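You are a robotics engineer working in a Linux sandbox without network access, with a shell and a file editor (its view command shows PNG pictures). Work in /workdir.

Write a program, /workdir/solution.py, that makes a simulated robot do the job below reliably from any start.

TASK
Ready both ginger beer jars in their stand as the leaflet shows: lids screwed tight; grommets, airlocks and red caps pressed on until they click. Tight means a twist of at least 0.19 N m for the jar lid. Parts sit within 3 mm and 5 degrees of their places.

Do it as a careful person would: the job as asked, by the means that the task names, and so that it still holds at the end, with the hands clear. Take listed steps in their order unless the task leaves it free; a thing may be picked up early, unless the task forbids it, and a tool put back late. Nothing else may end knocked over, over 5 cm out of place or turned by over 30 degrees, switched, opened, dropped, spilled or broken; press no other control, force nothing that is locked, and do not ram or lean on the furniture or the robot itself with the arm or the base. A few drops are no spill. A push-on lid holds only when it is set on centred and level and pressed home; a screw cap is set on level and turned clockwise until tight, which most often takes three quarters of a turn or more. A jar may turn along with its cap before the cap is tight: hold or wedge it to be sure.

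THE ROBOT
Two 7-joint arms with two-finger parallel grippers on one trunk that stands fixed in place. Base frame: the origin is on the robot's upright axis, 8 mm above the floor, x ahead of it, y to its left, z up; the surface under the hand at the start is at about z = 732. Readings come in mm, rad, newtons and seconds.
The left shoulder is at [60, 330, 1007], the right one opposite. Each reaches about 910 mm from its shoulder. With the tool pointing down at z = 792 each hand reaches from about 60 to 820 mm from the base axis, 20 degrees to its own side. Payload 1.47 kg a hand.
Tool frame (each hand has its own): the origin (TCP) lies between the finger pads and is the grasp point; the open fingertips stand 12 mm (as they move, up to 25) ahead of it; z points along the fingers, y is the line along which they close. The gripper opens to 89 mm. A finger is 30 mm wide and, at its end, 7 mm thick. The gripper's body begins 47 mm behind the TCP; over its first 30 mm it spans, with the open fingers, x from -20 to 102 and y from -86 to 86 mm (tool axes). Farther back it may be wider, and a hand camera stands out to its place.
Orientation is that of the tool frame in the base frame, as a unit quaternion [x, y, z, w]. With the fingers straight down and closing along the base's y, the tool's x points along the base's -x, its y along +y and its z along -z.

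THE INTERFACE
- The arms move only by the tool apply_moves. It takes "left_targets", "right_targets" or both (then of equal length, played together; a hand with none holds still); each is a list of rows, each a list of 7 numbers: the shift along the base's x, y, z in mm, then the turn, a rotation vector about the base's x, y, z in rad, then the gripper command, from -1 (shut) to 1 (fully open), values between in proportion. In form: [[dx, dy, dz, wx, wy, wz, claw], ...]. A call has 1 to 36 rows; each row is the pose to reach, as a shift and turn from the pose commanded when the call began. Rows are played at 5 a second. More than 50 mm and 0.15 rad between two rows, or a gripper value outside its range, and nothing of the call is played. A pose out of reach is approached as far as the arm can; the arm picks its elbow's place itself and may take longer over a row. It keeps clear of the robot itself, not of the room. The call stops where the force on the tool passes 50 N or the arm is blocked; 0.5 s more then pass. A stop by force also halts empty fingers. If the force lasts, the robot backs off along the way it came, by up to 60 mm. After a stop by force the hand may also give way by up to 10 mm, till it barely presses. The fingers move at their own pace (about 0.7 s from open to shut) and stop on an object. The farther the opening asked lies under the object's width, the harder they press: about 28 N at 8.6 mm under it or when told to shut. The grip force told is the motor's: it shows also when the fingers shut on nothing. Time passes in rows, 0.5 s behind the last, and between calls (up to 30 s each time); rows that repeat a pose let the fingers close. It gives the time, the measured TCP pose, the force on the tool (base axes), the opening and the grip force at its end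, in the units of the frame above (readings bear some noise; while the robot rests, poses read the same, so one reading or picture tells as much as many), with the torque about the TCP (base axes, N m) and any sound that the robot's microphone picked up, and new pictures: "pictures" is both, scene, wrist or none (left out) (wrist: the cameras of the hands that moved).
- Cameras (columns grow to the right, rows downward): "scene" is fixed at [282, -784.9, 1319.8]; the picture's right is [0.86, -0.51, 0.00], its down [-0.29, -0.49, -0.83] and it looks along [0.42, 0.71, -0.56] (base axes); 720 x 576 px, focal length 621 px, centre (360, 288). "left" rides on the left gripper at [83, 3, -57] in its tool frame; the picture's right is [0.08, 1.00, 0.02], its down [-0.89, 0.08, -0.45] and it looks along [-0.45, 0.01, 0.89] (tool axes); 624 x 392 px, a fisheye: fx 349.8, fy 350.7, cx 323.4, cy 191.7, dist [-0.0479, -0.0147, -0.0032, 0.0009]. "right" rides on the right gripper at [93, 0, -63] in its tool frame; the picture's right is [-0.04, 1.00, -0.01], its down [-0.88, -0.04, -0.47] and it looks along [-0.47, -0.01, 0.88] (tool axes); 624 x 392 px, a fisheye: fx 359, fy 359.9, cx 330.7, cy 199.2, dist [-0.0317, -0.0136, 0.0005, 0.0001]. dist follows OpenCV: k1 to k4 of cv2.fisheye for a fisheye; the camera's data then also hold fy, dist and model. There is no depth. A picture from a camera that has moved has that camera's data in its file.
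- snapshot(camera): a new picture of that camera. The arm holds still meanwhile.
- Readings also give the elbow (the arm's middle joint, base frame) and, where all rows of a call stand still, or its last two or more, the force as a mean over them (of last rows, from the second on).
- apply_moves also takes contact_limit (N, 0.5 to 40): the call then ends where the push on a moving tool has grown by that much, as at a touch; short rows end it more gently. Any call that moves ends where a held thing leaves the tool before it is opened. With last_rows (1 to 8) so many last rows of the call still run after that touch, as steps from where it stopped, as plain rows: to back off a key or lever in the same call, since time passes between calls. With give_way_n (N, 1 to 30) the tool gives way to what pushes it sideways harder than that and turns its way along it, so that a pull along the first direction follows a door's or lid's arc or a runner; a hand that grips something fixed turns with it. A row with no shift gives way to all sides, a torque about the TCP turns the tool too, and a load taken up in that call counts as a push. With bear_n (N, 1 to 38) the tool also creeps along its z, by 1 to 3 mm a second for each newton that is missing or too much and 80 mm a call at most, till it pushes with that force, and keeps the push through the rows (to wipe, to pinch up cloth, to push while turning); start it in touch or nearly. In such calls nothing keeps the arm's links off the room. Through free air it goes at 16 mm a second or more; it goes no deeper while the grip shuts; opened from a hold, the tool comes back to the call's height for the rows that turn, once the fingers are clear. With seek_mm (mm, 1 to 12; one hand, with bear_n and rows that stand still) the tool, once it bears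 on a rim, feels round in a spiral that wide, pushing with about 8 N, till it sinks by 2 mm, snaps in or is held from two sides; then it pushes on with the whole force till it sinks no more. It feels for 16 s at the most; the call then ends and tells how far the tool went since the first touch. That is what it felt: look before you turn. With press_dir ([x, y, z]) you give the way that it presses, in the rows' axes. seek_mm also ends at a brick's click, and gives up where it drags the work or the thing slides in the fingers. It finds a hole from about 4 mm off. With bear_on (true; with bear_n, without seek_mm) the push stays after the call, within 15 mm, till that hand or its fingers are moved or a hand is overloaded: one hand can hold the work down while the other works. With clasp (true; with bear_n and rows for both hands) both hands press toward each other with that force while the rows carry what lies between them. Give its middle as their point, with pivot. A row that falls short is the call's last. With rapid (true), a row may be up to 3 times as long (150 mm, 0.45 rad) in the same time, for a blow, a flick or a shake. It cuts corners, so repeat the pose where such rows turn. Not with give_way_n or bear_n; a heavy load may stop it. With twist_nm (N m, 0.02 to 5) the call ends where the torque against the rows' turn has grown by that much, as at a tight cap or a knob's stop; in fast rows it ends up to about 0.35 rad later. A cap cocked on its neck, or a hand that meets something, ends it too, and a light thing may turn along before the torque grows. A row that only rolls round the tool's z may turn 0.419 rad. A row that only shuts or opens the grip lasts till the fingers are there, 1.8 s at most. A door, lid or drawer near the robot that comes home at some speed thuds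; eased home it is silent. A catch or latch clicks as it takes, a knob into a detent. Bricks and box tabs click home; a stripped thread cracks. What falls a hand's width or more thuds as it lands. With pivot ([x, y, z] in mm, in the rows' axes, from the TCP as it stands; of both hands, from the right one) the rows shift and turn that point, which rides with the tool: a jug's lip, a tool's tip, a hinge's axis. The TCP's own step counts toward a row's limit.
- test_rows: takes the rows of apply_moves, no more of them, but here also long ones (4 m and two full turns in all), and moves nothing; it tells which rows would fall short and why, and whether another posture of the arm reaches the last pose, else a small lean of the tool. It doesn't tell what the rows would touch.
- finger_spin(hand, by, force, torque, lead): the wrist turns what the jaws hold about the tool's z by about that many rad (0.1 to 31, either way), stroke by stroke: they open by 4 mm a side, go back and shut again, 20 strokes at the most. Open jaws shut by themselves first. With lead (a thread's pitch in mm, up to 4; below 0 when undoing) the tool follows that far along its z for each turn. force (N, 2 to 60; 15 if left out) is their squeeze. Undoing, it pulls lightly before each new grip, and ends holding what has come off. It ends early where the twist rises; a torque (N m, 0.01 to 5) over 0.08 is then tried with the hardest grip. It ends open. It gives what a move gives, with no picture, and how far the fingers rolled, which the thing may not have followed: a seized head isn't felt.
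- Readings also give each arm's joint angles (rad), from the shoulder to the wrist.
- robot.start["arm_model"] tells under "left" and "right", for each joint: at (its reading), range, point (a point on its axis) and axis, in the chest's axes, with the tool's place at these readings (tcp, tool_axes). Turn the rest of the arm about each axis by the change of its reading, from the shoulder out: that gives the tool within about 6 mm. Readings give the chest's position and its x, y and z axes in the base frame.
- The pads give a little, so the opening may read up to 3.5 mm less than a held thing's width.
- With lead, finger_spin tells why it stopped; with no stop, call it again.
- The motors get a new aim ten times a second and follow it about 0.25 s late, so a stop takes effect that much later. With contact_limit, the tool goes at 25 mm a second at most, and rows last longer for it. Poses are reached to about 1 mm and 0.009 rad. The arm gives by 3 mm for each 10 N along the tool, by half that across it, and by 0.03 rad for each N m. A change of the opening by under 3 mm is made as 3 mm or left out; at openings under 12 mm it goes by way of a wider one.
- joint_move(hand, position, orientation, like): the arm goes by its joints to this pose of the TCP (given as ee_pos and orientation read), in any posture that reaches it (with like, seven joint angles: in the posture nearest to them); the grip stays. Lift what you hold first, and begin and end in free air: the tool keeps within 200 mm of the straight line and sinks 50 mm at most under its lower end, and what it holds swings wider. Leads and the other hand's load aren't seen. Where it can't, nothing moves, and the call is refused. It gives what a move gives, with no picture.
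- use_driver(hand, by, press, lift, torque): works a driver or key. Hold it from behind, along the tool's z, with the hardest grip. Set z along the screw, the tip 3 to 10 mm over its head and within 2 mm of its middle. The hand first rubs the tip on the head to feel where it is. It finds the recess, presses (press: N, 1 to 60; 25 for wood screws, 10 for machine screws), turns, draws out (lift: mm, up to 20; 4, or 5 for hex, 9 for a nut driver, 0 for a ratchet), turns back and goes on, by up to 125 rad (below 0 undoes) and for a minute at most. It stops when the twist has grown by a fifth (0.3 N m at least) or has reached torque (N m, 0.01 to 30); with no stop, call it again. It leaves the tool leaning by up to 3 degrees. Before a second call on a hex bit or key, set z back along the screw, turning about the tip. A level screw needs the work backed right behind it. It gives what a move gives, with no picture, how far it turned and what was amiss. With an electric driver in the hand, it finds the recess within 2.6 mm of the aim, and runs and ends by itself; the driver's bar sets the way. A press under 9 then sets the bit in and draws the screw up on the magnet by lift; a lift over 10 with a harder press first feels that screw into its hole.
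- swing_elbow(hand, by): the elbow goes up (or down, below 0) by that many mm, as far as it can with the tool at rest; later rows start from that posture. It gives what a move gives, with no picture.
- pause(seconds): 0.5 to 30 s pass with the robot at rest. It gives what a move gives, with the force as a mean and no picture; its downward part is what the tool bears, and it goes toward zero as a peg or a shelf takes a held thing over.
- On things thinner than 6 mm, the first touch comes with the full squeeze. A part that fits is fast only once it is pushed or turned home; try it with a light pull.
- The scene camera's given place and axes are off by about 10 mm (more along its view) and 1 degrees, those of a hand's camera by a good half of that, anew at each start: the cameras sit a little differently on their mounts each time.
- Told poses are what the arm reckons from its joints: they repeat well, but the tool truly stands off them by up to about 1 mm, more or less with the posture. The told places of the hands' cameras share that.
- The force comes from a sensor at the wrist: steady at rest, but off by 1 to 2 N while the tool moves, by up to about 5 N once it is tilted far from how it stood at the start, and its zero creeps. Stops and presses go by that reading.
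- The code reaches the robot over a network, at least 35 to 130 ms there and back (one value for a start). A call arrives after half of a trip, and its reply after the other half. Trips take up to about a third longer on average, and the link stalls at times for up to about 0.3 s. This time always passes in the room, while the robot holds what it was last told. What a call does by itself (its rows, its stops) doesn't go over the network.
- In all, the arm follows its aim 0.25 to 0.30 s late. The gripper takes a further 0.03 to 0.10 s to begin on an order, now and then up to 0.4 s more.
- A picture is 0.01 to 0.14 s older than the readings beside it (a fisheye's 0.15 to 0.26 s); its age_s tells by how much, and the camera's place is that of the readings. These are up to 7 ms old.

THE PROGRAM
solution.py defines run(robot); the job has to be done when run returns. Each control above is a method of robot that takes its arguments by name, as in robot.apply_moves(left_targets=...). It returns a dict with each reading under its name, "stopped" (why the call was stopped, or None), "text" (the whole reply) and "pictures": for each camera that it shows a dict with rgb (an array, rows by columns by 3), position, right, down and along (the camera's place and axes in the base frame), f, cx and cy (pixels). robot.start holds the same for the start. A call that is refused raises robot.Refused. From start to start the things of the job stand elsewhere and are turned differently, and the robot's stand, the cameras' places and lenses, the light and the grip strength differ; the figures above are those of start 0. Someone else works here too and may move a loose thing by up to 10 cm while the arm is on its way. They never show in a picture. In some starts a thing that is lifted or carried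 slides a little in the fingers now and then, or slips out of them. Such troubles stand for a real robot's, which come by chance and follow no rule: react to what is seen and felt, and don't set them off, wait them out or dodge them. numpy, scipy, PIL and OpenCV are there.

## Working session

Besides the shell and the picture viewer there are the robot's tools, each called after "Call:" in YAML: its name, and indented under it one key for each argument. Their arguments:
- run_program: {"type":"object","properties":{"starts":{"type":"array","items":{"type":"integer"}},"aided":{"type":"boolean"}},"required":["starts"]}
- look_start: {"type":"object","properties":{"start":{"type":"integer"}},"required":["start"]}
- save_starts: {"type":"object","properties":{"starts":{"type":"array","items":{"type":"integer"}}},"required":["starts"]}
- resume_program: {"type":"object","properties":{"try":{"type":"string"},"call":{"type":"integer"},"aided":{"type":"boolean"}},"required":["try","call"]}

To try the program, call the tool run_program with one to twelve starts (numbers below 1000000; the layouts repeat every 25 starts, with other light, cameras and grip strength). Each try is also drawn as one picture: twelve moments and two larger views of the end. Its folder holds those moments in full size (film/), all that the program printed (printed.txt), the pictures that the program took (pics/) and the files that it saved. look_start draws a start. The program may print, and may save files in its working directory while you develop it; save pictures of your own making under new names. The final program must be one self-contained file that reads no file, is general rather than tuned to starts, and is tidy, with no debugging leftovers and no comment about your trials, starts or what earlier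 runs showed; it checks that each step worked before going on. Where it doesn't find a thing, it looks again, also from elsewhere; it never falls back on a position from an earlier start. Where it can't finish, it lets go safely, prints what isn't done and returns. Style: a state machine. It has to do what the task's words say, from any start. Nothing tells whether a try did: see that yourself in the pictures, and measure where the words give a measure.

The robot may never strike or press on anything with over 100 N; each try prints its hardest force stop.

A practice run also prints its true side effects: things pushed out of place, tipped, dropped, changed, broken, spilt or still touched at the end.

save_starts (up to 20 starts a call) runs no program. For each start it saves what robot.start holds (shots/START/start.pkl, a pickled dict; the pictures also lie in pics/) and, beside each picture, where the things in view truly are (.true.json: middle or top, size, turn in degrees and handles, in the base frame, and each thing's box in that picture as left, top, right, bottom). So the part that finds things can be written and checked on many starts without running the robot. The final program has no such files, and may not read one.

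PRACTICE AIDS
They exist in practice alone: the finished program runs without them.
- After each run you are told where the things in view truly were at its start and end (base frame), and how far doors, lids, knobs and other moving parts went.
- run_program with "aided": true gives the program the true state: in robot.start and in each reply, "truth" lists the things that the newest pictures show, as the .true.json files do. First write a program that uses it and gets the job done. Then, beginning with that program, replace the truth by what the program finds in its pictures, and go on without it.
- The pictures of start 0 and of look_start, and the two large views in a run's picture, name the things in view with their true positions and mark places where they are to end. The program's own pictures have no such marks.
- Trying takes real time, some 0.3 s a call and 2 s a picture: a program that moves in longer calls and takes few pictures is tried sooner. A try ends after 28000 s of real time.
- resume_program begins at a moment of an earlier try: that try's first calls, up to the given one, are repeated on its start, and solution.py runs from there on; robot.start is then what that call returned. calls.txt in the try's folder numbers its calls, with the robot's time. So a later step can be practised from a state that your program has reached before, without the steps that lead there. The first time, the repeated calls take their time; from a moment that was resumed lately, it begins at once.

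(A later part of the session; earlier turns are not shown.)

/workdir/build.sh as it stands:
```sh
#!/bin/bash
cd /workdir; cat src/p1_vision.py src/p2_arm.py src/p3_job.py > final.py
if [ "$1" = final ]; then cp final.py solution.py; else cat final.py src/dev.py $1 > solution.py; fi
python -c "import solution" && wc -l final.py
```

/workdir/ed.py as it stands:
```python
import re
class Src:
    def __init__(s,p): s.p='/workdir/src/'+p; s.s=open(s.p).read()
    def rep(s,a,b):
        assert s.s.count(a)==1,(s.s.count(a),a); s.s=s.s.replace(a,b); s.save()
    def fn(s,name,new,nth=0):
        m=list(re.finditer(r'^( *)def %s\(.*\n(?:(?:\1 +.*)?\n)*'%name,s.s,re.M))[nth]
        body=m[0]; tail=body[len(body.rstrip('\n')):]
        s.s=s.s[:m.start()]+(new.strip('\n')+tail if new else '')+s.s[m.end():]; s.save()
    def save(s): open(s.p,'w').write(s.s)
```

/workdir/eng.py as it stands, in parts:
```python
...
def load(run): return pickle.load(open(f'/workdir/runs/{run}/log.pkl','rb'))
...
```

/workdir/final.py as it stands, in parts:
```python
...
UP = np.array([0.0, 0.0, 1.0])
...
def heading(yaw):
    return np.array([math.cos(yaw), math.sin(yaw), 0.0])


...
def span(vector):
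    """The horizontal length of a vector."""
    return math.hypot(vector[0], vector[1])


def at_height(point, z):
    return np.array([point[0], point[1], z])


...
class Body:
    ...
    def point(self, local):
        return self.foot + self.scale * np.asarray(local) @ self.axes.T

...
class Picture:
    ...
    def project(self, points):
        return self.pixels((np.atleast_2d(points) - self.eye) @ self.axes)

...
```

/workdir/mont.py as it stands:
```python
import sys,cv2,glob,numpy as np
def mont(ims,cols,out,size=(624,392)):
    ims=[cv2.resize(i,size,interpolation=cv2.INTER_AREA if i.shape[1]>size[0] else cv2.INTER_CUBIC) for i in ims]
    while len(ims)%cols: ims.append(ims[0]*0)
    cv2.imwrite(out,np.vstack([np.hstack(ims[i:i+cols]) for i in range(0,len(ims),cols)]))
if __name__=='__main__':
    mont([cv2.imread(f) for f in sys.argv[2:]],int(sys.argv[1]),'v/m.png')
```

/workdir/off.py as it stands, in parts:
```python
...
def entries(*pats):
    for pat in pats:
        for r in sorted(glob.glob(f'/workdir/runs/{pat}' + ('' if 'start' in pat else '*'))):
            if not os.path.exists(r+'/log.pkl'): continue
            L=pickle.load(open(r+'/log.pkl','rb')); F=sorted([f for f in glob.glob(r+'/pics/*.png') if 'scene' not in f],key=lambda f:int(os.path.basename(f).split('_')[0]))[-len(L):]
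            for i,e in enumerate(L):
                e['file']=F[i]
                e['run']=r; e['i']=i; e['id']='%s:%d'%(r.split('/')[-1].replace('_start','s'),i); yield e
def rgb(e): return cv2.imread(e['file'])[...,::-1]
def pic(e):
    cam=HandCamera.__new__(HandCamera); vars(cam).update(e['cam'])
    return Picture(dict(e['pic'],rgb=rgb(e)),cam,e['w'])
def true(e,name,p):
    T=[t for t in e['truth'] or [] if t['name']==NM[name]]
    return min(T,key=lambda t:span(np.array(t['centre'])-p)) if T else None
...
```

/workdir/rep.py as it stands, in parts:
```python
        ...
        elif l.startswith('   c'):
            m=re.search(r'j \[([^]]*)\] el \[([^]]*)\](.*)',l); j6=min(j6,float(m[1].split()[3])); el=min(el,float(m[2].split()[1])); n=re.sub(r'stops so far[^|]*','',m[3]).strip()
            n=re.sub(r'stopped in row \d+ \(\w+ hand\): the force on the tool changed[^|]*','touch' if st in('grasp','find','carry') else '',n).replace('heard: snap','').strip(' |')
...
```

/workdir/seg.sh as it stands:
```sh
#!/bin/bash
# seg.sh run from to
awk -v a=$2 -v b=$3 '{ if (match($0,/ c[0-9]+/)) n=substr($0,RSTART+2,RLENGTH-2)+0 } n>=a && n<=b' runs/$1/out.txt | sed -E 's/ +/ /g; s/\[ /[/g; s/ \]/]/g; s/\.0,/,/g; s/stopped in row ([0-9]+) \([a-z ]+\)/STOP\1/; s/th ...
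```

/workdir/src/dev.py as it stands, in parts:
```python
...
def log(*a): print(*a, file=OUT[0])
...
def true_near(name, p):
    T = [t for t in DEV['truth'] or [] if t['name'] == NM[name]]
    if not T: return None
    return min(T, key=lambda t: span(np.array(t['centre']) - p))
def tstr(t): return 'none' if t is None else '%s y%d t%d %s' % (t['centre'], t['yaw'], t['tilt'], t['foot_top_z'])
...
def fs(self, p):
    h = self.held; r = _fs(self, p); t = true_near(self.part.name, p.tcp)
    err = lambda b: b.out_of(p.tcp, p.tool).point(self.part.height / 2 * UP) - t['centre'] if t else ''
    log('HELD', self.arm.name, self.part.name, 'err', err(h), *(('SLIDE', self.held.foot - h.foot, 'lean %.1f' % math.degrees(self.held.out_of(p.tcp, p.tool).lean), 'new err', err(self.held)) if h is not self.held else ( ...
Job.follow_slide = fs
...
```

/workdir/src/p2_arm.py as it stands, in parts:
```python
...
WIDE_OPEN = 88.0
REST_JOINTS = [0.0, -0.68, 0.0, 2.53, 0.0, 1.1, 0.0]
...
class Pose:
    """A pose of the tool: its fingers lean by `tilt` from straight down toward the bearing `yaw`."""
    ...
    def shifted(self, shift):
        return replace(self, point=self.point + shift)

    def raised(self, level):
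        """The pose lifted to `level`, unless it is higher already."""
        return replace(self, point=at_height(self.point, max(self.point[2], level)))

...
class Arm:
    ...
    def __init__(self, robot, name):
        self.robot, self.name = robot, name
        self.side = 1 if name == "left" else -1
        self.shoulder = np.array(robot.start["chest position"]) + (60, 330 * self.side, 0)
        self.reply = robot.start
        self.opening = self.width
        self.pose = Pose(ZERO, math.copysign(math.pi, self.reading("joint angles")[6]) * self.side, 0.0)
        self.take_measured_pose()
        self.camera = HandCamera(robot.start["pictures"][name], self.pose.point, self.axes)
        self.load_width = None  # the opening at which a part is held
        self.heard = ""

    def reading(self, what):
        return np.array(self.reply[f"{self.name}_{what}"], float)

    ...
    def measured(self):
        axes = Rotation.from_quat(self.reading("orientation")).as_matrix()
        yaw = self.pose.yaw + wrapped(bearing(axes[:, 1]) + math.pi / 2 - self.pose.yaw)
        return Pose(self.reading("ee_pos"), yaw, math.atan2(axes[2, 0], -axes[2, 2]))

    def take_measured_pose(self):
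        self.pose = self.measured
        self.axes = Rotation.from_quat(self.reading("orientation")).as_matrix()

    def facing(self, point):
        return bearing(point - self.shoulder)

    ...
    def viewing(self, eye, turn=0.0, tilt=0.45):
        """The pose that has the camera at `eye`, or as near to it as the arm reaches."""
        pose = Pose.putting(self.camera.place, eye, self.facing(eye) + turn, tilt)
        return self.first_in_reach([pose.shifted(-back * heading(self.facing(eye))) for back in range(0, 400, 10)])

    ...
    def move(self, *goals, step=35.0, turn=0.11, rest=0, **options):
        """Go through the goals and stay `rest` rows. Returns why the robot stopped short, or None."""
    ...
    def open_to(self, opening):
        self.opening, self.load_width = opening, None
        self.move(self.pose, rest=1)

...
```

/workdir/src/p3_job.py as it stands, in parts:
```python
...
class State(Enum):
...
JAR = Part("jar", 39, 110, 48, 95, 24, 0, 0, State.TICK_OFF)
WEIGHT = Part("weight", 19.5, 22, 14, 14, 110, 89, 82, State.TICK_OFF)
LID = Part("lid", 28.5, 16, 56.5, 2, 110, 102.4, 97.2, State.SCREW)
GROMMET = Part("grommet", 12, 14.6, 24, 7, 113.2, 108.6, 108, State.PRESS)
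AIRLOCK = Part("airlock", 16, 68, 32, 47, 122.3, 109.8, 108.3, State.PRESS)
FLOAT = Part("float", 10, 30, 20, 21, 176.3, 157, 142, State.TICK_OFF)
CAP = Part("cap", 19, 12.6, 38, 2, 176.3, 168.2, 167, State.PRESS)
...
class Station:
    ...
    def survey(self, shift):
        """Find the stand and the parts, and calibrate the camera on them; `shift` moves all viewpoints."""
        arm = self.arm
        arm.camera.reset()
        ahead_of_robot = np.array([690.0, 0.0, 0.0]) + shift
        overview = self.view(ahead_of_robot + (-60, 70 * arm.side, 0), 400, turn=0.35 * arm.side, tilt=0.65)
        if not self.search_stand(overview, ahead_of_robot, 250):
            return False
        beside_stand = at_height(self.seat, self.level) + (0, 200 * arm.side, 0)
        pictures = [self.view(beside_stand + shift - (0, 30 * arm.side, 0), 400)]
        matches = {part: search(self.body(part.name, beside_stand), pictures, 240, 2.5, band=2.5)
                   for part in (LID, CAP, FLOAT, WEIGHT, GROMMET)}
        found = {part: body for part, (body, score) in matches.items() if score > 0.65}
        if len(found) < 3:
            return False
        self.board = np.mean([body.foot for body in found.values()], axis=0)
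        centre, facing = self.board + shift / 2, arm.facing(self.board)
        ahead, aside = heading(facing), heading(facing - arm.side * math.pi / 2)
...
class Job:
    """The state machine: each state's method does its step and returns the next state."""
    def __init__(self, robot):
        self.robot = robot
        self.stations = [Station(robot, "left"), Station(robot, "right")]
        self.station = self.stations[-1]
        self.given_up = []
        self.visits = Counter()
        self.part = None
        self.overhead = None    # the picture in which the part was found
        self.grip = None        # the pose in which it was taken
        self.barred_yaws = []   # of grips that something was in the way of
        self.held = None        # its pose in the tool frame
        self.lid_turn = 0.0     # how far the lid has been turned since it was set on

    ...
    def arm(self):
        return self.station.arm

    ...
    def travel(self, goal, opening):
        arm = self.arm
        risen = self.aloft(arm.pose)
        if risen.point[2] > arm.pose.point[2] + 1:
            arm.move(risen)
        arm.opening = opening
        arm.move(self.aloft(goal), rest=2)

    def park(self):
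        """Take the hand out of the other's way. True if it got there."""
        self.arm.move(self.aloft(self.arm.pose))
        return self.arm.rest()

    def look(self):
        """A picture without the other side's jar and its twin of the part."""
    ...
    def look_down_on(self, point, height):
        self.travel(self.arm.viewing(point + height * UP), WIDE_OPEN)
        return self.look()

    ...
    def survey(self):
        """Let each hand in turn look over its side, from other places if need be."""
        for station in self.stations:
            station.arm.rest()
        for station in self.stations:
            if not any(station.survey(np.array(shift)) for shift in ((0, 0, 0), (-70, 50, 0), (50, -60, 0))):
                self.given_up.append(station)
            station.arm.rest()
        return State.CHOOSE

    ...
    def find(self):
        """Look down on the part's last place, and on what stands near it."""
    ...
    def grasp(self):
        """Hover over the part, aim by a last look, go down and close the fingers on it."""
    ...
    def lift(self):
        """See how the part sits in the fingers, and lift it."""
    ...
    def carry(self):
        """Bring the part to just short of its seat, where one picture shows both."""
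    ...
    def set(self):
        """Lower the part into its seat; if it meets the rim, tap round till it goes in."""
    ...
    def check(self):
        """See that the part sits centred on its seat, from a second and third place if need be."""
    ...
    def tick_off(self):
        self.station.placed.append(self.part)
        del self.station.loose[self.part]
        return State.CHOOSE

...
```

```bash
cd /workdir && mkdir -p old/src_ctx3 && cp src/*.py old/src_ctx3/ && cat > e1.py <<'E'
from ed import Src
s=Src('p2_arm.py')
s.fn('rest','''
    def unfold(self):
        """Go to the resting place by the joints, into the posture with the elbow straight up."""
        with suppress(self.robot.Refused):
            self.reply = self.robot.joint_move(hand=self.name, position=self.resting.point.tolist(), like=REST_JOINTS,
                                               orientation=Rotation.from_matrix(self.resting.axes).as_quat().tolist())
            self.pose = self.resting
            self.take_measured_pose()

    def rest(self):
        """Draw back to the shoulder. True if the hand got there."""
        if self.move(self.resting) or np.abs(self.reading("joint angles") - REST_JOINTS).max() > 0.15:
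            self.unfold()
        return span(self.measured.point - self.resting.point) < 50
''')
s.rep('''        self.reply = robot.start
''','''        self.resting = Pose(self.shoulder + (330, 0, 15), 0.0, 0.2)
        self.reply = robot.start
''')
j=Src('p3_job.py')
j.rep('''        for station in self.stations:
            station.arm.rest()
        for''','''        for station in self.stations:
            station.arm.unfold()
            station.arm.rest()
        for''')
j.rep('''        self.robot = robot
        self.stations''','''        self.stations''')
d=Src('dev.py')
d.rep("if h is not self.held else ()","if np.linalg.norm(self.held.foot - h.foot) > 1.5 else ()")
E
python e1.py; sed -i "s/n=re.sub(r'stops so far\[^|\]\*','',m\[3\]).strip()/n=re.sub(r'(stops so far|hardest press of base)[^|]*','',m[3]).strip()/" rep.py
cat > xdrop.py <<'E'

def _run(robot):
    rng = np.random.default_rng(int(robot.start['pictures']['scene']['rgb'].sum()) % 99991); wild = rng.random() < .5
    j = Job(robot); j.survey(); log('NOTE wild', wild)
    for st in j.stations:
        j.station = st; arm = st.arm
        for part in (JAR, AIRLOCK, FLOAT, GROMMET, CAP, WEIGHT, LID):
            j.part = part; j.visits = Counter(); j.barred_yaws = []
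            try:
                if j.find() is not State.GRASP or j.grasp() is not State.LIFT: continue
                j.lift()
                if part is JAR and rng.random() < .7:
                    j.visits[State.SET] = 1
                    if j.carry() is State.SET and j.set() is State.CHECK: j.check(); j.tick_off(); continue
                f = max(0, rng.uniform(-.2, .5)); p = arm.pose.shifted(at_height(f * (st.seat - arm.pose.point), 0))
                if wild and part is not JAR:
                    p = Pose(at_height(st.board - 40 * heading(arm.facing(st.board)) + rng.uniform(-40, 40, 3), st.level + 200), arm.facing(st.board) - arm.side * 1.6, rng.uniform(-1.5, -.9))
                    arm.move(arm.pose.raised(st.level + 200), replace(p, tilt=0.))
                else: p.tilt += rng.uniform(0, .35) + (.3 if part is JAR else 0)
                arm.move(p, rest=1); arm.open_to(WIDE_OPEN); arm.move(arm.pose, rest=8)
            except Slipped: log('NOTE real slip')
            spot = at_height(arm.pose.point, st.level); st.loose.pop(part, None)
            DEV['state'] = 'far'; j.look_down_on(spot, 330); t = true_near(part.name, spot)
            log('DROP', arm.name, part.name, spot, tstr(t), t and round(span(t['centre'] - spot)))
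            if t is None or span(t['centre'] - spot) > 230 or t['centre'][2] < 700: continue
            c = np.array(t['centre']) + at_height(rng.normal(0, 4, 3), 0); a = heading(arm.facing(c)); s = np.cross(UP, a); k = 1 + part.height / 250
            DEV['state'] = 'near'
            for off, tilt in ((80 * s + 25 * a + 135 * UP, .45), (-80 * s + 25 * a + 135 * UP, .45), (-90 * a + 130 * UP, .8)):
                j.travel(arm.viewing(c + k * off, tilt=tilt), WIDE_OPEN); arm.look()
        j.park()
E
./build.sh xdrop.py
```

```text
1215 final.py
```

Call:
run_program:
  starts: [0,5,8,11,13,15,18,23]
  aided: true

```text
start 0: the program ran to its end; ended at 424 s after 274 calls; force stops 0; side effects: gb jar1 was dropped, not set down; picture: runs/016_start0/film.png
truly, at the start (base frame, mm): jar stand middle [655.0, -149.0, 750.0], turned -128.0 degrees; starter jar middle [805.0, 20.0, 794.0], turned -14.0 degrees; glass weight middle [739.0, 27.0, 752.0], turned 129.0 degrees; airlock float middle [723.0, 80.0, 756.0], turned 165.0 degrees; starter jar middle [684.0, -360.0, 794.0], turned 63.0 degrees; glass weight middle [614.0, -321.0, 752.0], turned -72.0 degrees; airlock float middle [604.0, -400.0, 756.0], turned -65.0 degrees; jar lid middle [619.0, 14.0, 749.0], turned -66.0 degrees; grommet middle [635.0, 119.0, 749.0], turned 131.0 degrees; airlock middle [805.0, 156.0, 774.0], turned -41.0 degrees; dust cap middle [719.0, 158.0, 748.0], turned -160.0 degrees; jar lid middle [514.0, -280.0, 749.0], turned 158.0 degrees; grommet middle [483.0, -384.0, 749.0], turned 2.0 degrees; airlock middle [652.0, -440.0, 774.0], turned 130.0 degrees; dust cap middle [570.0, -459.0, 748.0], turned -70.0 degrees; parts board middle [590.0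, -387.0, 743.0], turned -102.0 degrees
truly, at the end (base frame, mm): jar stand middle [655.0, -149.0, 750.0], turned -128.0 degrees; starter jar middle [789.0, -109.0, 760.0], turned -82.0 degrees; glass weight middle [739.0, 27.0, 752.0], turned 129.0 degrees; airlock float middle [698.0, 57.0, 756.0], turned 122.0 degrees; starter jar middle [747.0, -206.0, 760.0], turned -134.0 degrees; glass weight middle [642.0, -344.0, 753.0], turned 98.0 degrees; airlock float middle [673.0, -375.0, 751.0], turned -136.0 degrees; jar lid middle [620.0, 13.0, 749.0], turned -65.0 degrees; grommet middle [669.0, 111.0, 749.0], turned 52.0 degrees; airlock middle [777.0, 67.0, 757.0], turned 133.0 degrees; dust cap middle [781.0, 186.0, 748.0], turned -158.0 degrees; jar lid middle [529.0, -280.0, 749.0], turned 160.0 degrees; grommet middle [496.0, -419.0, 749.0], turned 13.0 degrees; airlock middle [655.0, -429.0, 774.0], turned 124.0 degrees; dust cap middle [572.0, -460.0, 748.0], turned -67.0 degrees; parts board middle [590.0, -387.0, 743.0], turned -102.0 degrees

start 5: the program ran to its end; ended at 526 s after 281 calls; force stops 0; side effects: gb bell0 was dropped, not set down; picture: runs/016_start5/film.png
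truly, at the start (base frame, mm): jar stand middle [686.0, -51.0, 754.0], turned -89.0 degrees; starter jar middle [793.0, 137.0, 797.0], turned -83.0 degrees; glass weight middle [709.0, 144.0, 756.0], turned 32.0 degrees; airlock float middle [690.0, 190.0, 760.0], turned -157.0 degrees; starter jar middle [787.0, -257.0, 797.0], turned 130.0 degrees; glass weight middle [702.0, -209.0, 756.0], turned -117.0 degrees; airlock float middle [694.0, -297.0, 760.0], turned -108.0 degrees; jar lid middle [598.0, 131.0, 753.0], turned -16.0 degrees; grommet middle [580.0, 210.0, 753.0], turned 179.0 degrees; airlock middle [763.0, 224.0, 777.0], turned 3.0 degrees; dust cap middle [702.0, 275.0, 751.0], turned 69.0 degrees; jar lid middle [637.0, -227.0, 753.0], turned 133.0 degrees; grommet middle [607.0, -277.0, 753.0], turned 150.0 degrees; airlock middle [790.0, -348.0, 777.0], turned -103.0 degrees; dust cap middle [721.0, -375.0, 751.0], turned -100.0 degrees; parts board middle [687.0, 200.0, 747.0], turned -78.0 degrees
truly, at the end (base frame, mm): jar stand middle [686.0, -51.0, 754.0], turned -89.0 degrees; starter jar middle [793.0, 137.0, 797.0], turned -83.0 degrees; glass weight middle [659.0, 203.0, 756.0], turned -60.0 degrees; airlock float middle [627.0, 194.0, 760.0], turned 107.0 degrees; starter jar middle [687.0, -100.0, 800.0], turned -179.0 degrees; glass weight middle [652.0, -338.0, 756.0], turned -104.0 degrees; airlock float middle [655.0, -382.0, 755.0], turned -59.0 degrees; jar lid middle [597.0, 129.0, 753.0], turned -16.0 degrees; grommet middle [580.0, 210.0, 753.0], turned 180.0 degrees; airlock middle [615.0, 232.0, 760.0], turned -20.0 degrees; dust cap middle [610.0, 166.0, 759.0], turned -43.0 degrees; jar lid middle [680.0, -266.0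, 753.0], turned 113.0 degrees; grommet middle [753.0, -295.0, 753.0], turned -45.0 degrees; airlock middle [741.0, -156.0, 751.0], turned 86.0 degrees; dust cap middle [591.0, -309.0, 751.0], turned 53.0 degrees; parts board middle [701.0, -292.0, 747.0], turned -96.0 degrees

start 8: the program ran to its end; ended at 453 s after 241 calls; force stops 0; side effects: gb cap0 on the floor; gb weight0 was dropped, not set down; picture: runs/016_start8/film.png
truly, at the start (base frame, mm): jar stand middle [707.0, 66.0, 769.0], turned -90.0 degrees; starter jar middle [725.0, 274.0, 816.0], turned -71.0 degrees; glass weight middle [647.0, 252.0, 771.0], turned 104.0 degrees; airlock float middle [648.0, 340.0, 775.0], turned 60.0 degrees; starter jar middle [784.0, -94.0, 816.0], turned 39.0 degrees; glass weight middle [687.0, -87.0, 771.0], turned 60.0 degrees; airlock float middle [704.0, -207.0, 775.0], turned -116.0 degrees; jar lid middle [527.0, 254.0, 768.0], turned 76.0 degrees; grommet middle [532.0, 363.0, 768.0], turned 137.0 degrees; airlock middle [713.0, 338.0, 795.0], turned 82.0 degrees; dust cap middle [660.0, 402.0, 766.0], turned -33.0 degrees; jar lid middle [589.0, -100.0, 768.0], turned -88.0 degrees; grommet middle [599.0, -181.0, 768.0], turned -38.0 degrees; airlock middle [771.0, -227.0, 795.0], turned -36.0 degrees; dust cap middle [716.0, -285.0, 766.0], turned 109.0 degrees; parts board middle [631.0, 328.0, 762.0], turned -90.0 degrees
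truly, at the end (base frame, mm): jar stand middle [707.0, 66.0, 769.0], turned -90.0 degrees; starter jar middle [707.0, 120.0, 820.0], turned -91.0 degrees; glass weight middle [566.0, 340.0, 780.0], turned -53.0 degrees; airlock float middle [488.0, 270.0, 770.0], turned -43.0 degrees; starter jar middle [784.0, -94.0, 816.0], turned 39.0 degrees; glass weight middle [526.0, -113.0, 766.0], turned 49.0 degrees; airlock float middle [637.0, -264.0, 770.0], turned 16.0 degrees; jar lid middle [525.0, 248.0, 768.0], turned 72.0 degrees; grommet middle [506.0, 421.0, 768.0], turned 137.0 degrees; airlock middle [565.0, 279.0, 776.0], turned 88.0 degrees; dust cap middle [136.0, 258.0, 16.0], turned 148.0 degrees; jar lid middle [569.0, -157.0, 768.0], turned -43.0 degrees; grommet middle [612.0, -183.0, 770.0], turned -20.0 degrees; airlock middle [744.0, -129.0, 776.0], turned -155.0 degrees; dust cap middle [691.0, -210.0, 766.0], turned 105.0 degrees; parts board middle [631.0, 328.0, 762.0], turned -90.0 degrees

start 11: the program ran to its end; ended at 463 s after 298 calls; force stops 0; side effects: gb grommet0 on the floor; gb lock1 was dropped, not set down; picture: runs/016_start11/film.png
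truly, at the start (base frame, mm): jar stand middle [674.0, 88.0, 766.0], turned -79.0 degrees; starter jar middle [761.0, 300.0, 813.0], turned 57.0 degrees; glass weight middle [674.0, 253.0, 768.0], turned 144.0 degrees; airlock float middle [662.0, 328.0, 772.0], turned -111.0 degrees; starter jar middle [806.0, -49.0, 813.0], turned -44.0 degrees; glass weight middle [725.0, -60.0, 768.0], turned -30.0 degrees; airlock float middle [767.0, -175.0, 772.0], turned -59.0 degrees; jar lid middle [574.0, 253.0, 765.0], turned -132.0 degrees; grommet middle [558.0, 331.0, 765.0], turned 115.0 degrees; airlock middle [723.0, 397.0, 791.0], turned -132.0 degrees; dust cap middle [671.0, 407.0, 763.0], turned -15.0 degrees; jar lid middle [641.0, -125.0, 765.0], turned 176.0 degrees; grommet middle [666.0, -197.0, 765.0], turned 60.0 degrees; airlock middle [859.0, -122.0, 791.0], turned -45.0 degrees; dust cap middle [775.0, -227.0, 763.0], turned 177.0 degrees; parts board middle [755.0, -144.0, 759.0], turned -75.0 degrees
truly, at the end (base frame, mm): jar stand middle [674.0, 88.0, 766.0], turned -79.0 degrees; starter jar middle [664.0, 140.0, 817.0], turned 11.0 degrees; glass weight middle [756.0, 189.0, 758.0], turned 157.0 degrees; airlock float middle [657.0, 198.0, 757.0], turned 100.0 degrees; starter jar middle [684.0, 36.0, 817.0], turned -79.0 degrees; glass weight middle [730.0, -131.0, 768.0], turned -40.0 degrees; airlock float middle [697.0, -180.0, 767.0], turned -97.0 degrees; jar lid middle [591.0, 249.0, 765.0], turned -131.0 degrees; airlock middle [714.0, 339.0, 791.0], turned -124.0 degrees; dust cap middle [619.0, 420.0, 763.0], turned -15.0 degrees; jar lid middle [679.0, -51.0, 765.0], turned 174.0 degrees; grommet middle [769.0, -82.0,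 768.0], turned 137.0 degrees; airlock middle [787.0, -47.0, 791.0], turned -46.0 degrees; dust cap middle [791.0, -191.0, 763.0], turned 175.0 degrees; parts board middle [653.0, 343.0, 759.0], turned -82.0 degrees

start 13: the program ran to its end; ended at 432 s after 245 calls; force stops 0; side effects: gb lock0 on the floor; gb grommet1 on the floor; gb weight1 broken; gb cap1 was dropped, not set down; picture: runs/016_start13/film.png
truly, at the start (base frame, mm): jar stand middle [683.0, -147.0, 749.0], turned -108.0 degrees; starter jar middle [799.0, 31.0, 793.0], turned -154.0 degrees; glass weight middle [715.0, 50.0, 751.0], turned 48.0 degrees; airlock float middle [716.0, 98.0, 755.0], turned -139.0 degrees; starter jar middle [720.0, -341.0, 793.0], turned 10.0 degrees; glass weight middle [629.0, -308.0, 751.0], turned -130.0 degrees; airlock float middle [604.0, -405.0, 755.0], turned 65.0 degrees; jar lid middle [612.0, 63.0, 748.0], turned -80.0 degrees; grommet middle [637.0, 161.0, 747.0], turned 0.0 degrees; airlock middle [797.0, 99.0, 773.0], turned -42.0 degrees; dust cap middle [724.0, 175.0, 746.0], turned 61.0 degrees; jar lid middle [530.0, -289.0, 748.0], turned -155.0 degrees; grommet middle [489.0, -380.0, 747.0], turned -35.0 degrees; airlock middle [653.0, -458.0, 773.0], turned 103.0 degrees; dust cap middle [559.0, -463.0, 746.0], turned 157.0 degrees; parts board middle [718.0, 108.0, 742.0], turned -100.0 degrees
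truly, at the end (base frame, mm): jar stand middle [683.0, -147.0, 749.0], turned -108.0 degrees; starter jar middle [796.0, 31.0, 793.0], turned -155.0 degrees; glass weight middle [702.0, 46.0, 752.0], turned -123.0 degrees; airlock float middle [652.0, 205.0, 750.0], turned 39.0 degrees; starter jar middle [668.0, -196.0, 797.0], turned -17.0 degrees; glass weight middle [-15564.0, -5857.0, -60001.0], turned 78.0 degrees; airlock float middle [507.0, -317.0, 750.0], turned -158.0 degrees; jar lid middle [611.0, 63.0, 748.0], turned -80.0 degrees; grommet middle [637.0, 226.0, 747.0], turned -2.0 degrees; airlock middle [52.0, 357.0, 6.0], turned -51.0 degrees; dust cap middle [656.0, 70.0, 746.0], turned -2.0 degrees; jar lid middle [533.0, -283.0, 748.0], turned -155.0 degrees; airlock middle [533.0, -340.0, 759.0], turned -172.0 degrees; dust cap middle [497.0, -456.0, 746.0], turned -117.0 degrees; parts board middle [595.0, -388.0, 742.0], turned -111.0 degrees

start 15: the program ran to its end; ended at 400 s after 264 calls; force stops 0; side effects: gb weight0 was dropped, not set down; picture: runs/016_start15/film.png
truly, at the start (base frame, mm): jar stand middle [692.0, -12.0, 754.0], turned -79.0 degrees; starter jar middle [730.0, 185.0, 799.0], turned 6.0 degrees; glass weight middle [647.0, 197.0, 756.0], turned 42.0 degrees; airlock float middle [699.0, 288.0, 760.0], turned 54.0 degrees; starter jar middle [764.0, -198.0, 799.0], turned 81.0 degrees; glass weight middle [687.0, -195.0, 756.0], turned -145.0 degrees; airlock float middle [688.0, -273.0, 760.0], turned 163.0 degrees; jar lid middle [553.0, 232.0, 753.0], turned 73.0 degrees; grommet middle [592.0, 315.0, 753.0], turned 150.0 degrees; airlock middle [761.0, 270.0, 779.0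], turned 159.0 degrees; dust cap middle [722.0, 349.0, 752.0], turned -120.0 degrees; jar lid middle [616.0, -189.0, 753.0], turned -5.0 degrees; grommet middle [587.0, -285.0, 753.0], turned -23.0 degrees; airlock middle [769.0, -306.0, 779.0], turned -75.0 degrees; dust cap middle [713.0, -310.0, 752.0], turned -26.0 degrees; parts board middle [679.0, 265.0, 747.0], turned -105.0 degrees
truly, at the end (base frame, mm): jar stand middle [692.0, -12.0, 754.0], turned -79.0 degrees; starter jar middle [682.0, 38.0, 803.0], turned 11.0 degrees; glass weight middle [667.0, 93.0, 748.0], turned -28.0 degrees; airlock float middle [617.0, 306.0, 760.0], turned 72.0 degrees; starter jar middle [702.0, -62.0, 803.0], turned 101.0 degrees; glass weight middle [701.0, -125.0, 753.0], turned -129.0 degrees; airlock float middle [642.0, -291.0, 760.0], turned 93.0 degrees; jar lid middle [570.0, 210.0, 753.0], turned 70.0 degrees; grommet middle [594.0, 316.0, 753.0], turned 150.0 degrees; airlock middle [713.0, 295.0, 761.0], turned -113.0 degrees; dust cap middle [722.0, 349.0, 752.0], turned -120.0 degrees; jar lid middle [653.0, -133.0, 755.0], turned -8.0 degrees; grommet middle [596.0, -318.0, 753.0], turned 27.0 degrees; airlock middle [725.0, -322.0, 761.0], turned -88.0 degrees; dust cap middle [672.0, -313.0, 752.0], turned -25.0 degrees; parts board middle [679.0, 265.0, 747.0], turned -105.0 degrees

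start 18: the program ran to its end; ended at 384 s after 211 calls; force stops 0; side effects: gb lock0 on the floor; gb weight1 on the floor; gb bell1 on the floor; gb cap1 on the floor; gb bell0 was dropped, not set down; picture: runs/016_start18/film.png
truly, at the start (base frame, mm): jar stand middle [645.0, -202.0, 758.0], turned -102.0 degrees; starter jar middle [778.0, -60.0, 802.0], turned -106.0 degrees; glass weight middle [706.0, 23.0, 760.0], turned 140.0 degrees; airlock float middle [726.0, 67.0, 764.0], turned -154.0 degrees; starter jar middle [646.0, -396.0, 802.0], turned 143.0 degrees; glass weight middle [575.0, -336.0, 760.0], turned 48.0 degrees; airlock float middle [571.0, -457.0, 764.0], turned 127.0 degrees; jar lid middle [627.0, 77.0, 757.0], turned 31.0 degrees; grommet middle [659.0, 118.0, 756.0], turned -140.0 degrees; airlock middle [818.0, 28.0, 782.0], turned 124.0 degrees; dust cap middle [769.0, 134.0, 755.0], turned -105.0 degrees; jar lid middle [515.0, -353.0, 757.0], turned -10.0 degrees; grommet middle [494.0, -407.0, 756.0], turned -74.0 degrees; airlock middle [633.0, -478.0, 782.0], turned 162.0 degrees; dust cap middle [566.0, -519.0, 755.0], turned -52.0 degrees; parts board middle [741.0, 71.0, 751.0], turned -122.0 degrees
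truly, at the end (base frame, mm): jar stand middle [645.0, -202.0, 758.0], turned -102.0 degrees; starter jar middle [655.0, -154.0, 805.0], turned -102.0 degrees; glass weight middle [706.0, 23.0, 760.0], turned 140.0 degrees; airlock float middle [684.0, 175.0, 759.0], turned 172.0 degrees; starter jar middle [634.0, -250.0, 805.0], turned 169.0 degrees; glass weight middle [92.0, -2309.0, 11.0], turned 71.0 degrees; jar lid middle [624.0, 32.0, 757.0], turned 30.0 degrees; grommet middle [659.0, 118.0, 756.0], turned -140.0 degrees; dust cap middle [769.0, 134.0, 755.0], turned -105.0 degrees; jar lid middle [566.0, -329.0, 757.0], turned 48.0 degrees; grommet middle [504.0, -404.0, 756.0], turned -129.0 degrees; airlock middle [538.0, -468.0, 765.0], turned -40.0 degrees; parts board middle [568.0, -431.0, 751.0], turned -104.0 degrees

start 23: the program ran to its end; ended at 468 s after 316 calls; force stops 0; side effects: gb lock1 was dropped, not set down; picture: runs/016_start23/film.png
truly, at the start (base frame, mm): jar stand middle [641.0, -178.0, 755.0], turned -144.0 degrees; starter jar middle [764.0, 9.0, 797.0], turned -106.0 degrees; glass weight middle [701.0, -3.0, 756.0], turned -79.0 degrees; airlock float middle [694.0, 60.0, 760.0], turned -13.0 degrees; starter jar middle [656.0, -346.0, 797.0], turned -79.0 degrees; glass weight middle [565.0, -357.0, 756.0], turned -10.0 degrees; airlock float middle [593.0, -415.0, 760.0], turned 23.0 degrees; jar lid middle [627.0, 36.0, 754.0], turned -94.0 degrees; grommet middle [634.0, 114.0, 753.0], turned -162.0 degrees; airlock middle [773.0, 87.0, 778.0], turned -163.0 degrees; dust cap middle [732.0, 131.0, 752.0], turned 3.0 degrees; jar lid middle [493.0, -351.0, 754.0], turned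 -16.0 degrees; grommet middle [497.0, -410.0, 753.0], turned -13.0 degrees; airlock middle [643.0, -447.0, 778.0], turned -42.0 degrees; dust cap middle [604.0, -485.0, 752.0], turned -3.0 degrees; parts board middle [584.0, -428.0, 748.0], turned -95.0 degrees
truly, at the end (base frame, mm): jar stand middle [641.0, -178.0, 755.0], turned -144.0 degrees; starter jar middle [680.0, -150.0, 801.0], turned -144.0 degrees; glass weight middle [746.0, -107.0, 748.0], turned 29.0 degrees; airlock float middle [749.0, -148.0, 746.0], turned 68.0 degrees; starter jar middle [602.0, -206.0, 801.0], turned -54.0 degrees; glass weight middle [503.0, -262.0, 747.0], turned -75.0 degrees; airlock float middle [640.0, -336.0, 755.0], turned -99.0 degrees; jar lid middle [642.0, -12.0, 754.0], turned -95.0 degrees; grommet middle [636.0, 111.0, 757.0], turned -111.0 degrees; airlock middle [779.0, 86.0, 778.0], turned -157.0 degrees; dust cap middle [796.0, 189.0, 748.0], turned -91.0 degrees; jar lid middle [514.0, -351.0, 754.0], turned -16.0 degrees; grommet middle [488.0, -430.0, 753.0], turned -62.0 degrees; airlock middle [651.0, -447.0, 778.0], turned -49.0 degrees; dust cap middle [614.0, -469.0, 764.0], turned -156.0 degrees; parts board middle [584.0, -428.0, 748.0], turned -95.0 degrees
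```

```bash
cd /workdir && for r in runs/016*; do echo "== $r $(grep -h "NOTE wild" $r/out.txt) slips $(grep -c 'real slip' $r/out.txt)"; grep -h "^DROP" $r/out.txt | sed -E 's/DROP (.)[a-z]* ([a-z]+) .*\] y[-0-9]+ t([0-9]+) \[.*\] ([0-9]+)/\2:t\3,d\4/; s/DROP (.)[a-z]* ([a-z]+) .*none.*/\2:none/' | tr '\n' ' '; echo; grep -h "blocked\|leant\|reach" $r/out.txt | sed -E 's/ +/ /g; s/ F .* j / j /' | cut -c1-150 | head -3; done; ./seg.sh 016_start8 0 4 1 | cut -c1-170
```

```text
== runs/016_start0 NOTE wild False slips 0
jar:t90,d123 airlock:t90,d66 grommet:t180,d35 lid:t0,d3 jar:t90,d120 airlock:t0,d7 float:t89,d83 grommet:t180,d39 cap:t0,d5 weight:t136,d38 lid:t0,d17 
== runs/016_start11 NOTE wild False slips 0
airlock:t0,d5 float:t89,d41 grommet:t0,d537 weight:t0,d106 lid:t0,d19 airlock:t0,d13 float:t89,d68 grommet:t90,d102 cap:t0,d29 weight:t0,d112 lid:t0,d25 
== runs/016_start13 NOTE wild True slips 1
jar:t0,d1 airlock:t0,d580 float:t90,d49 cap:t180,d17 weight:t136,d48 airlock:t66,d24 float:t89,d42 cap:t0,d53 weight:t136,d469 
 c100 l 24 [657.7 108.5 945.6] j [ 1.2 0. -0.9 2. ] el [ 146. 1055.] left hand out of reach, approached as far as the arm can: row 4 (row 4: the arm i
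 c102 l 21 [656.3 109.3 944.3] j [ 1.3 0. -0.9 2. ] el [ 146. 1047.] left hand out of reach, approached as far as the arm can: row 1 (row 1: the arm i
 c104 l 19 [654.9 109.5 944.5] j [ 1.3 0. -0.9 2. ] el [ 147. 1048.] left hand out of reach, approached as far as the arm can: row 1 (row 1: the arm i
== runs/016_start15 NOTE wild False slips 0
airlock:t90,d51 grommet:t0,d5 weight:t136,d46 lid:t0,d6 airlock:t90,d43 float:t180,d60 grommet:t180,d34 weight:t27,d9 lid:t4,d1 
== runs/016_start18 NOTE wild True slips 0
airlock:t90,d172 float:t89,d63 airlock:t91,d91 float:t89,d72 cap:t0,d565 weight:t0,d472 lid:t180,d83 
 c78 l 25 [659.2 113.9 955.2] j [ 1.4 0. -1.1 2. ] el [ 136. 1019.] left hand out of reach, approached as far as the arm can: row 4 (row 4: the arm is
 c80 l 23 [658.6 115.5 954. ] j [ 1.3 -0.1 -0.9 2. ] el [ 139. 1024.] left hand out of reach, approached as far as the arm can: row 1 (row 1: the arm 
 c82 l 22 [657.3 114.3 953.5] j [ 1.3 -0.1 -0.9 2. ] el [ 139. 1031.] left hand out of reach, approached as far as the arm can: row 1 (row 1: the arm 
== runs/016_start23 NOTE wild False slips 0
airlock:t0,d8 float:t89,d130 grommet:t90,d12 cap:t159,d105 weight:t136,d80 lid:t0,d2 airlock:t0,d10 float:t89,d38 grommet:t180,d38 cap:t90,d35 weight:t0,d86 lid:t0,d23 
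 c171 l 10 [464.1 182.7 957.6] j [-0.6 -0.9 -0.9 0.6] el [ 474. 1267.] the left forearm leant on something, up to 31 N | stops so far: 1 | stopped in 
== runs/016_start5 NOTE wild True slips 0
airlock:t91,d26 float:t0,d25 cap:t148,d12 weight:t0,d9 airlock:t90,d10 float:t90,d107 grommet:t180,d106 cap:t180,d3 weight:t0,d57 lid:t180,d54 
== runs/016_start8 NOTE wild True slips 0
airlock:t90,d8 float:t180,d71 cap:t0,d401 weight:t90,d21 airlock:t90,d5 float:t89,d62 weight:t23,d73 lid:t180,d33 
 c94 l 11 [479.6 355.3 921.2] j [-0.6 -1. -0.8 0.6] el [ 461. 1269.] the left forearm leant on something, up to 24 N | stops so far: 1 | stopped in ro
 c95 l 10 [490.8 359.8 895.4] j [-0.5 -1.2 -0.7 0.5] el [ 461. 1274.] the left forearm leant on something, up to 64 N | hardest press of base, trunk o
 c96 l 1 [490.5 358.1 922.5] j [-0.6 -1.1 -0.7 0.6] el [ 470. 1267.] the left forearm leant on something, up to 23 N | hardest press of base, trunk or
STATE right survey c0 t0
 c1 l 0 [390.2 330.4 1022.3] F [-0.1 -0.1 0.1] T [0.02, -0.01, 0.01] w 88.8 0.1 j [-0.7 -0. -0. 1.1] el [330. 1267.] 
 c2 l 1 [389.9 329.1 1021.9] F [0. 0.1 -0.2] T [-0.02, -0.01, 0.0] w 88.8 0.1 j [-0.7 -0. -0. 1.1] el [331. 1267.] 
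 c3 r 0 [389.5 -329.5 1021.7] F [0.2 -0.1 0.] T [0.02, 0.03, 0.01] w 88.8 0.1 j [-0.7 -0. -0. 1.1] el [-333. 1267.] 
 c4 r 1 [390.5 -330.8 1021.8] F [0. -0.1 0.] T [0.01, -0.01, 0.0] w 88.8 0.1 j [-0.7 -0. -0. 1.1] el [-333. 1268.] 
```

```bash
cd /workdir && ./seg.sh 016_start23 128 173 1 | grep "^ c" | sed -E 's/ F .* j / j /' | cut -c1-100 | tail -16; ./seg.sh 016_start8 70 95 1 | grep "^ c" | sed -E 's/ F .* j / j /' | cut -c1-100; grep -h "c100 l" runs/016_start13/out.txt | cut -c 120-500; python - <<'E'
import pickle,numpy as np
S=pickle.load(open('/workdir/shots/0/start.pkl','rb'))
for h in('left','right'): print(S['arm_model'][h]['range'],S['arm_model'][h]['axis'][0])
E
```

```text
 c152 l 7 [624.8 35.9 810.5] j [0.6 0.2 -0.3 0.4] el [267. 1225.] 
 c154 l 11 [624.9 36.9 774.5] j [0.6 0.2 -0.3 0.3] el [260. 1210.] 
 c155 l 2 [625.4 36.8 775.] j [0.6 0.2 -0.3 0.3] el [260. 1210.] 
 c157 l 7 [625.3 36.8 894.2] j [0.4 0.3 -0.2 0.5] el [281. 1253.] 
 c158 l 3 [640. -11.7 894.5] j [0.5 0.3 -0.3 0.5] el [264. 1238.] 
 c159 l 2 [639.7 -11.4 894.4] j [0.5 0.3 -0.3 0.5] el [264. 1238.] heard: thud
 c160 l 9 [639.6 -11.4 894.4] j [0.5 0.3 -0.3 0.5] el [264. 1238.] 
 c161 l 1 [639.4 -11. 901.1] j [0.5 0.3 -0.3 0.5] el [265. 1240.] 
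 c162 l 5 [590.4 19. 984.2] j [0.2 0.4 -0.1 0.6] el [294. 1284.] 
 c164 l 6 [651.9 64. 901.1] j [0.4 0.3 -0.2 0.4] el [291. 1254.] 
 c166 l 7 [570.6 -70. 900.6] j [0.4 0.4 -0.3 0.4] el [258. 1253.] 
 c168 l 6 [535.5 42.7 901.3] j [0.2 -0.5 -0.4 -0.3] el [266. 1286.] 
 c170 l 1 [535.7 42.5 901.3] j [0.2 -0.5 -0.4 -0.3] el [266. 1286.] 
 c171 l 10 [464.1 182.7 957.6] j [-0.6 -0.9 -0.9 0.6] el [474. 1267.] the left forearm leant on some
 c172 l 0 [390. 329.7 1022.3] j [-0.7 -0. 0. 1.1] el [330. 1267.] 
 c173 r 10 [603.3 -344.9 901.8] j [0.1 0.1 -0. 0.3] el [-334. 1294.] 
 c71 l 7 [590.4 334.3 922.4] j [0. 0.5 -0. 0.4] el [334. 1299.] 
 c73 l 5 [645.7 340.7 921.5] j [0.3 0.5 -0.2 0.8] el [370. 1269.] 
 c74 l 7 [644.6 340.8 840.5] j [0.5 0.4 -0.3 0.6] el [379. 1250.] 
 c76 l 10 [644.8 340.3 809.3] j [0.5 0.4 -0.3 0.6] el [382. 1239.] 
 c77 l 2 [644.8 340.3 809.5] j [0.5 0.4 -0.3 0.6] el [382. 1240.] 
 c79 l 10 [644.4 340.3 1009.4] j [0.2 0.5 -0.1 1.] el [358. 1280.] 
 c80 l 17 [575.2 322.8 960.5] j [0.2 0.7 -0.2 1.1] el [360. 1286.] 
 c81 l 11 [575.8 322.1 961.2] j [0.5 0.6 -1.1 1.7] el [312. 1247.] 
 c82 l 2 [575.8 322.3 961.2] j [0.5 0.6 -1.1 1.7] el [313. 1247.] heard: thud
 c83 l 9 [575.8 322.3 961.2] j [0.5 0.6 -1.1 1.7] el [313. 1247.] 
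 c84 l 23 [516.3 317.9 995.1] j [-0.4 0.6 0.4 0.6] el [265. 1294.] 
 c86 l 5 [497.1 372.4 922.1] j [-0.3 0.6 0.4 0.4] el [279. 1299.] 
 c88 l 7 [483.7 214.6 921.8] j [-0.3 0.7 0.5 0.4] el [278. 1297.] 
 c90 l 6 [397.6 300.2 921.7] j [-0.9 -0.8 -1.6 0.3] el [455. 1220.] 
 c92 l 6 [474.7 353.4 922.3] j [-0.6 -1. -0.9 0.6] el [464. 1267.] 
 c94 l 11 [479.6 355.3 921.2] j [-0.6 -1. -0.8 0.6] el [461. 1269.] the left forearm leant on someth
 c95 l 10 [490.8 359.8 895.4] j [-0.5 -1.2 -0.7 0.5] el [461. 1274.] the left forearm leant on somet
1055.] left hand out of reach, approached as far as the arm can: row 4 (row 4: the arm is stretched; short by 2.0 mm and 0.087 rad)
[[-3.05433, 3.05433], [-2.02458, 2.05949], [-3.05433, 3.05433], [-0.05236, 3.15905], [-3.05433, 3.05433], [-1.65806, 3.10669], [-3.05433, 3.05433]] [0.0, 0.0, -1.0]
[[-3.05433, 3.05433], [-2.02458, 2.05949], [-3.05433, 3.05433], [-0.05236, 3.15905], [-3.05433, 3.05433], [-1.65806, 3.10669], [-3.05433, 3.05433]] [0.0, 0.0, 1.0]
```

```bash
cd /workdir && cat >> off.py <<'E'
def drops(pat='016'):
    E=list(entries(pat)); out=[]
    for i,e in enumerate(E):
        if e['state']=='far' and i+3<len(E) and E[i+1]['state']=='near':
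            near=E[i+1:i+4]; spot=np.array(e['pic']['position']); t=true(e,e['part'],spot); t2=true(near[0],e['part'],t['centre'])
            if t2 and span(np.subtract(t2['centre'],t['centre']))<30: out.append((e,near,t2))
    return out
E
cat > b5.py <<'E'
from off import *
ims=[]; n=Counter()
for far,near,t in drops():
    k=(far['part'],round(t['tilt']/45)); n[k]+=1
    if k not in [('cap',4),('cap',0),('lid',4),('lid',0),('float',4),('weight',3),('airlock',2),('jar',2),('grommet',2),('cap',2),('cap',3)] or n[k]>(2 if k in[('cap',4),('lid',4),('airlock',2),('weight',3),('jar',2)] else 1): continue
    for e in near[::2]:
        c=np.array(t['centre'],float); d=np.array(e['pic']['position'])-c; P=pic(e); u=P.project(c)[0]; s=int(350*max(t['size'])*1.5/np.linalg.norm(d))
        im=cv2.resize(cv2.getRectSubPix(rgb(e)[...,::-1].copy(),(s,s),tuple(map(float,u))),(160,160),interpolation=cv2.INTER_CUBIC)
        cv2.putText(im,e['id'][3:]+' t%d'%t['tilt'],(3,12),0,.4,(0,255,255),1); ims.append(im)
print(n); mont(ims[:32],8,'v/m.png',(160,160))
E
python b5.py
```

```text
Counter({('float', 2): 11, ('airlock', 2): 8, ('lid', 0): 8, ('grommet', 4): 5, ('airlock', 0): 5, ('weight', 0): 5, ('weight', 3): 4, ('cap', 0): 3, ('cap', 4): 3, ('lid', 4): 3, ('jar', 2): 2, ('grommet', 2): 2, ('float', 4): 2, ('weight', 1): 2, ('jar', 0): 1, ('airlock', 1): 1, ('grommet', 0): 1, ('cap', 2): 1, ('float', 0): 1, ('cap', 3): 1, ('weight', 2): 1})
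```

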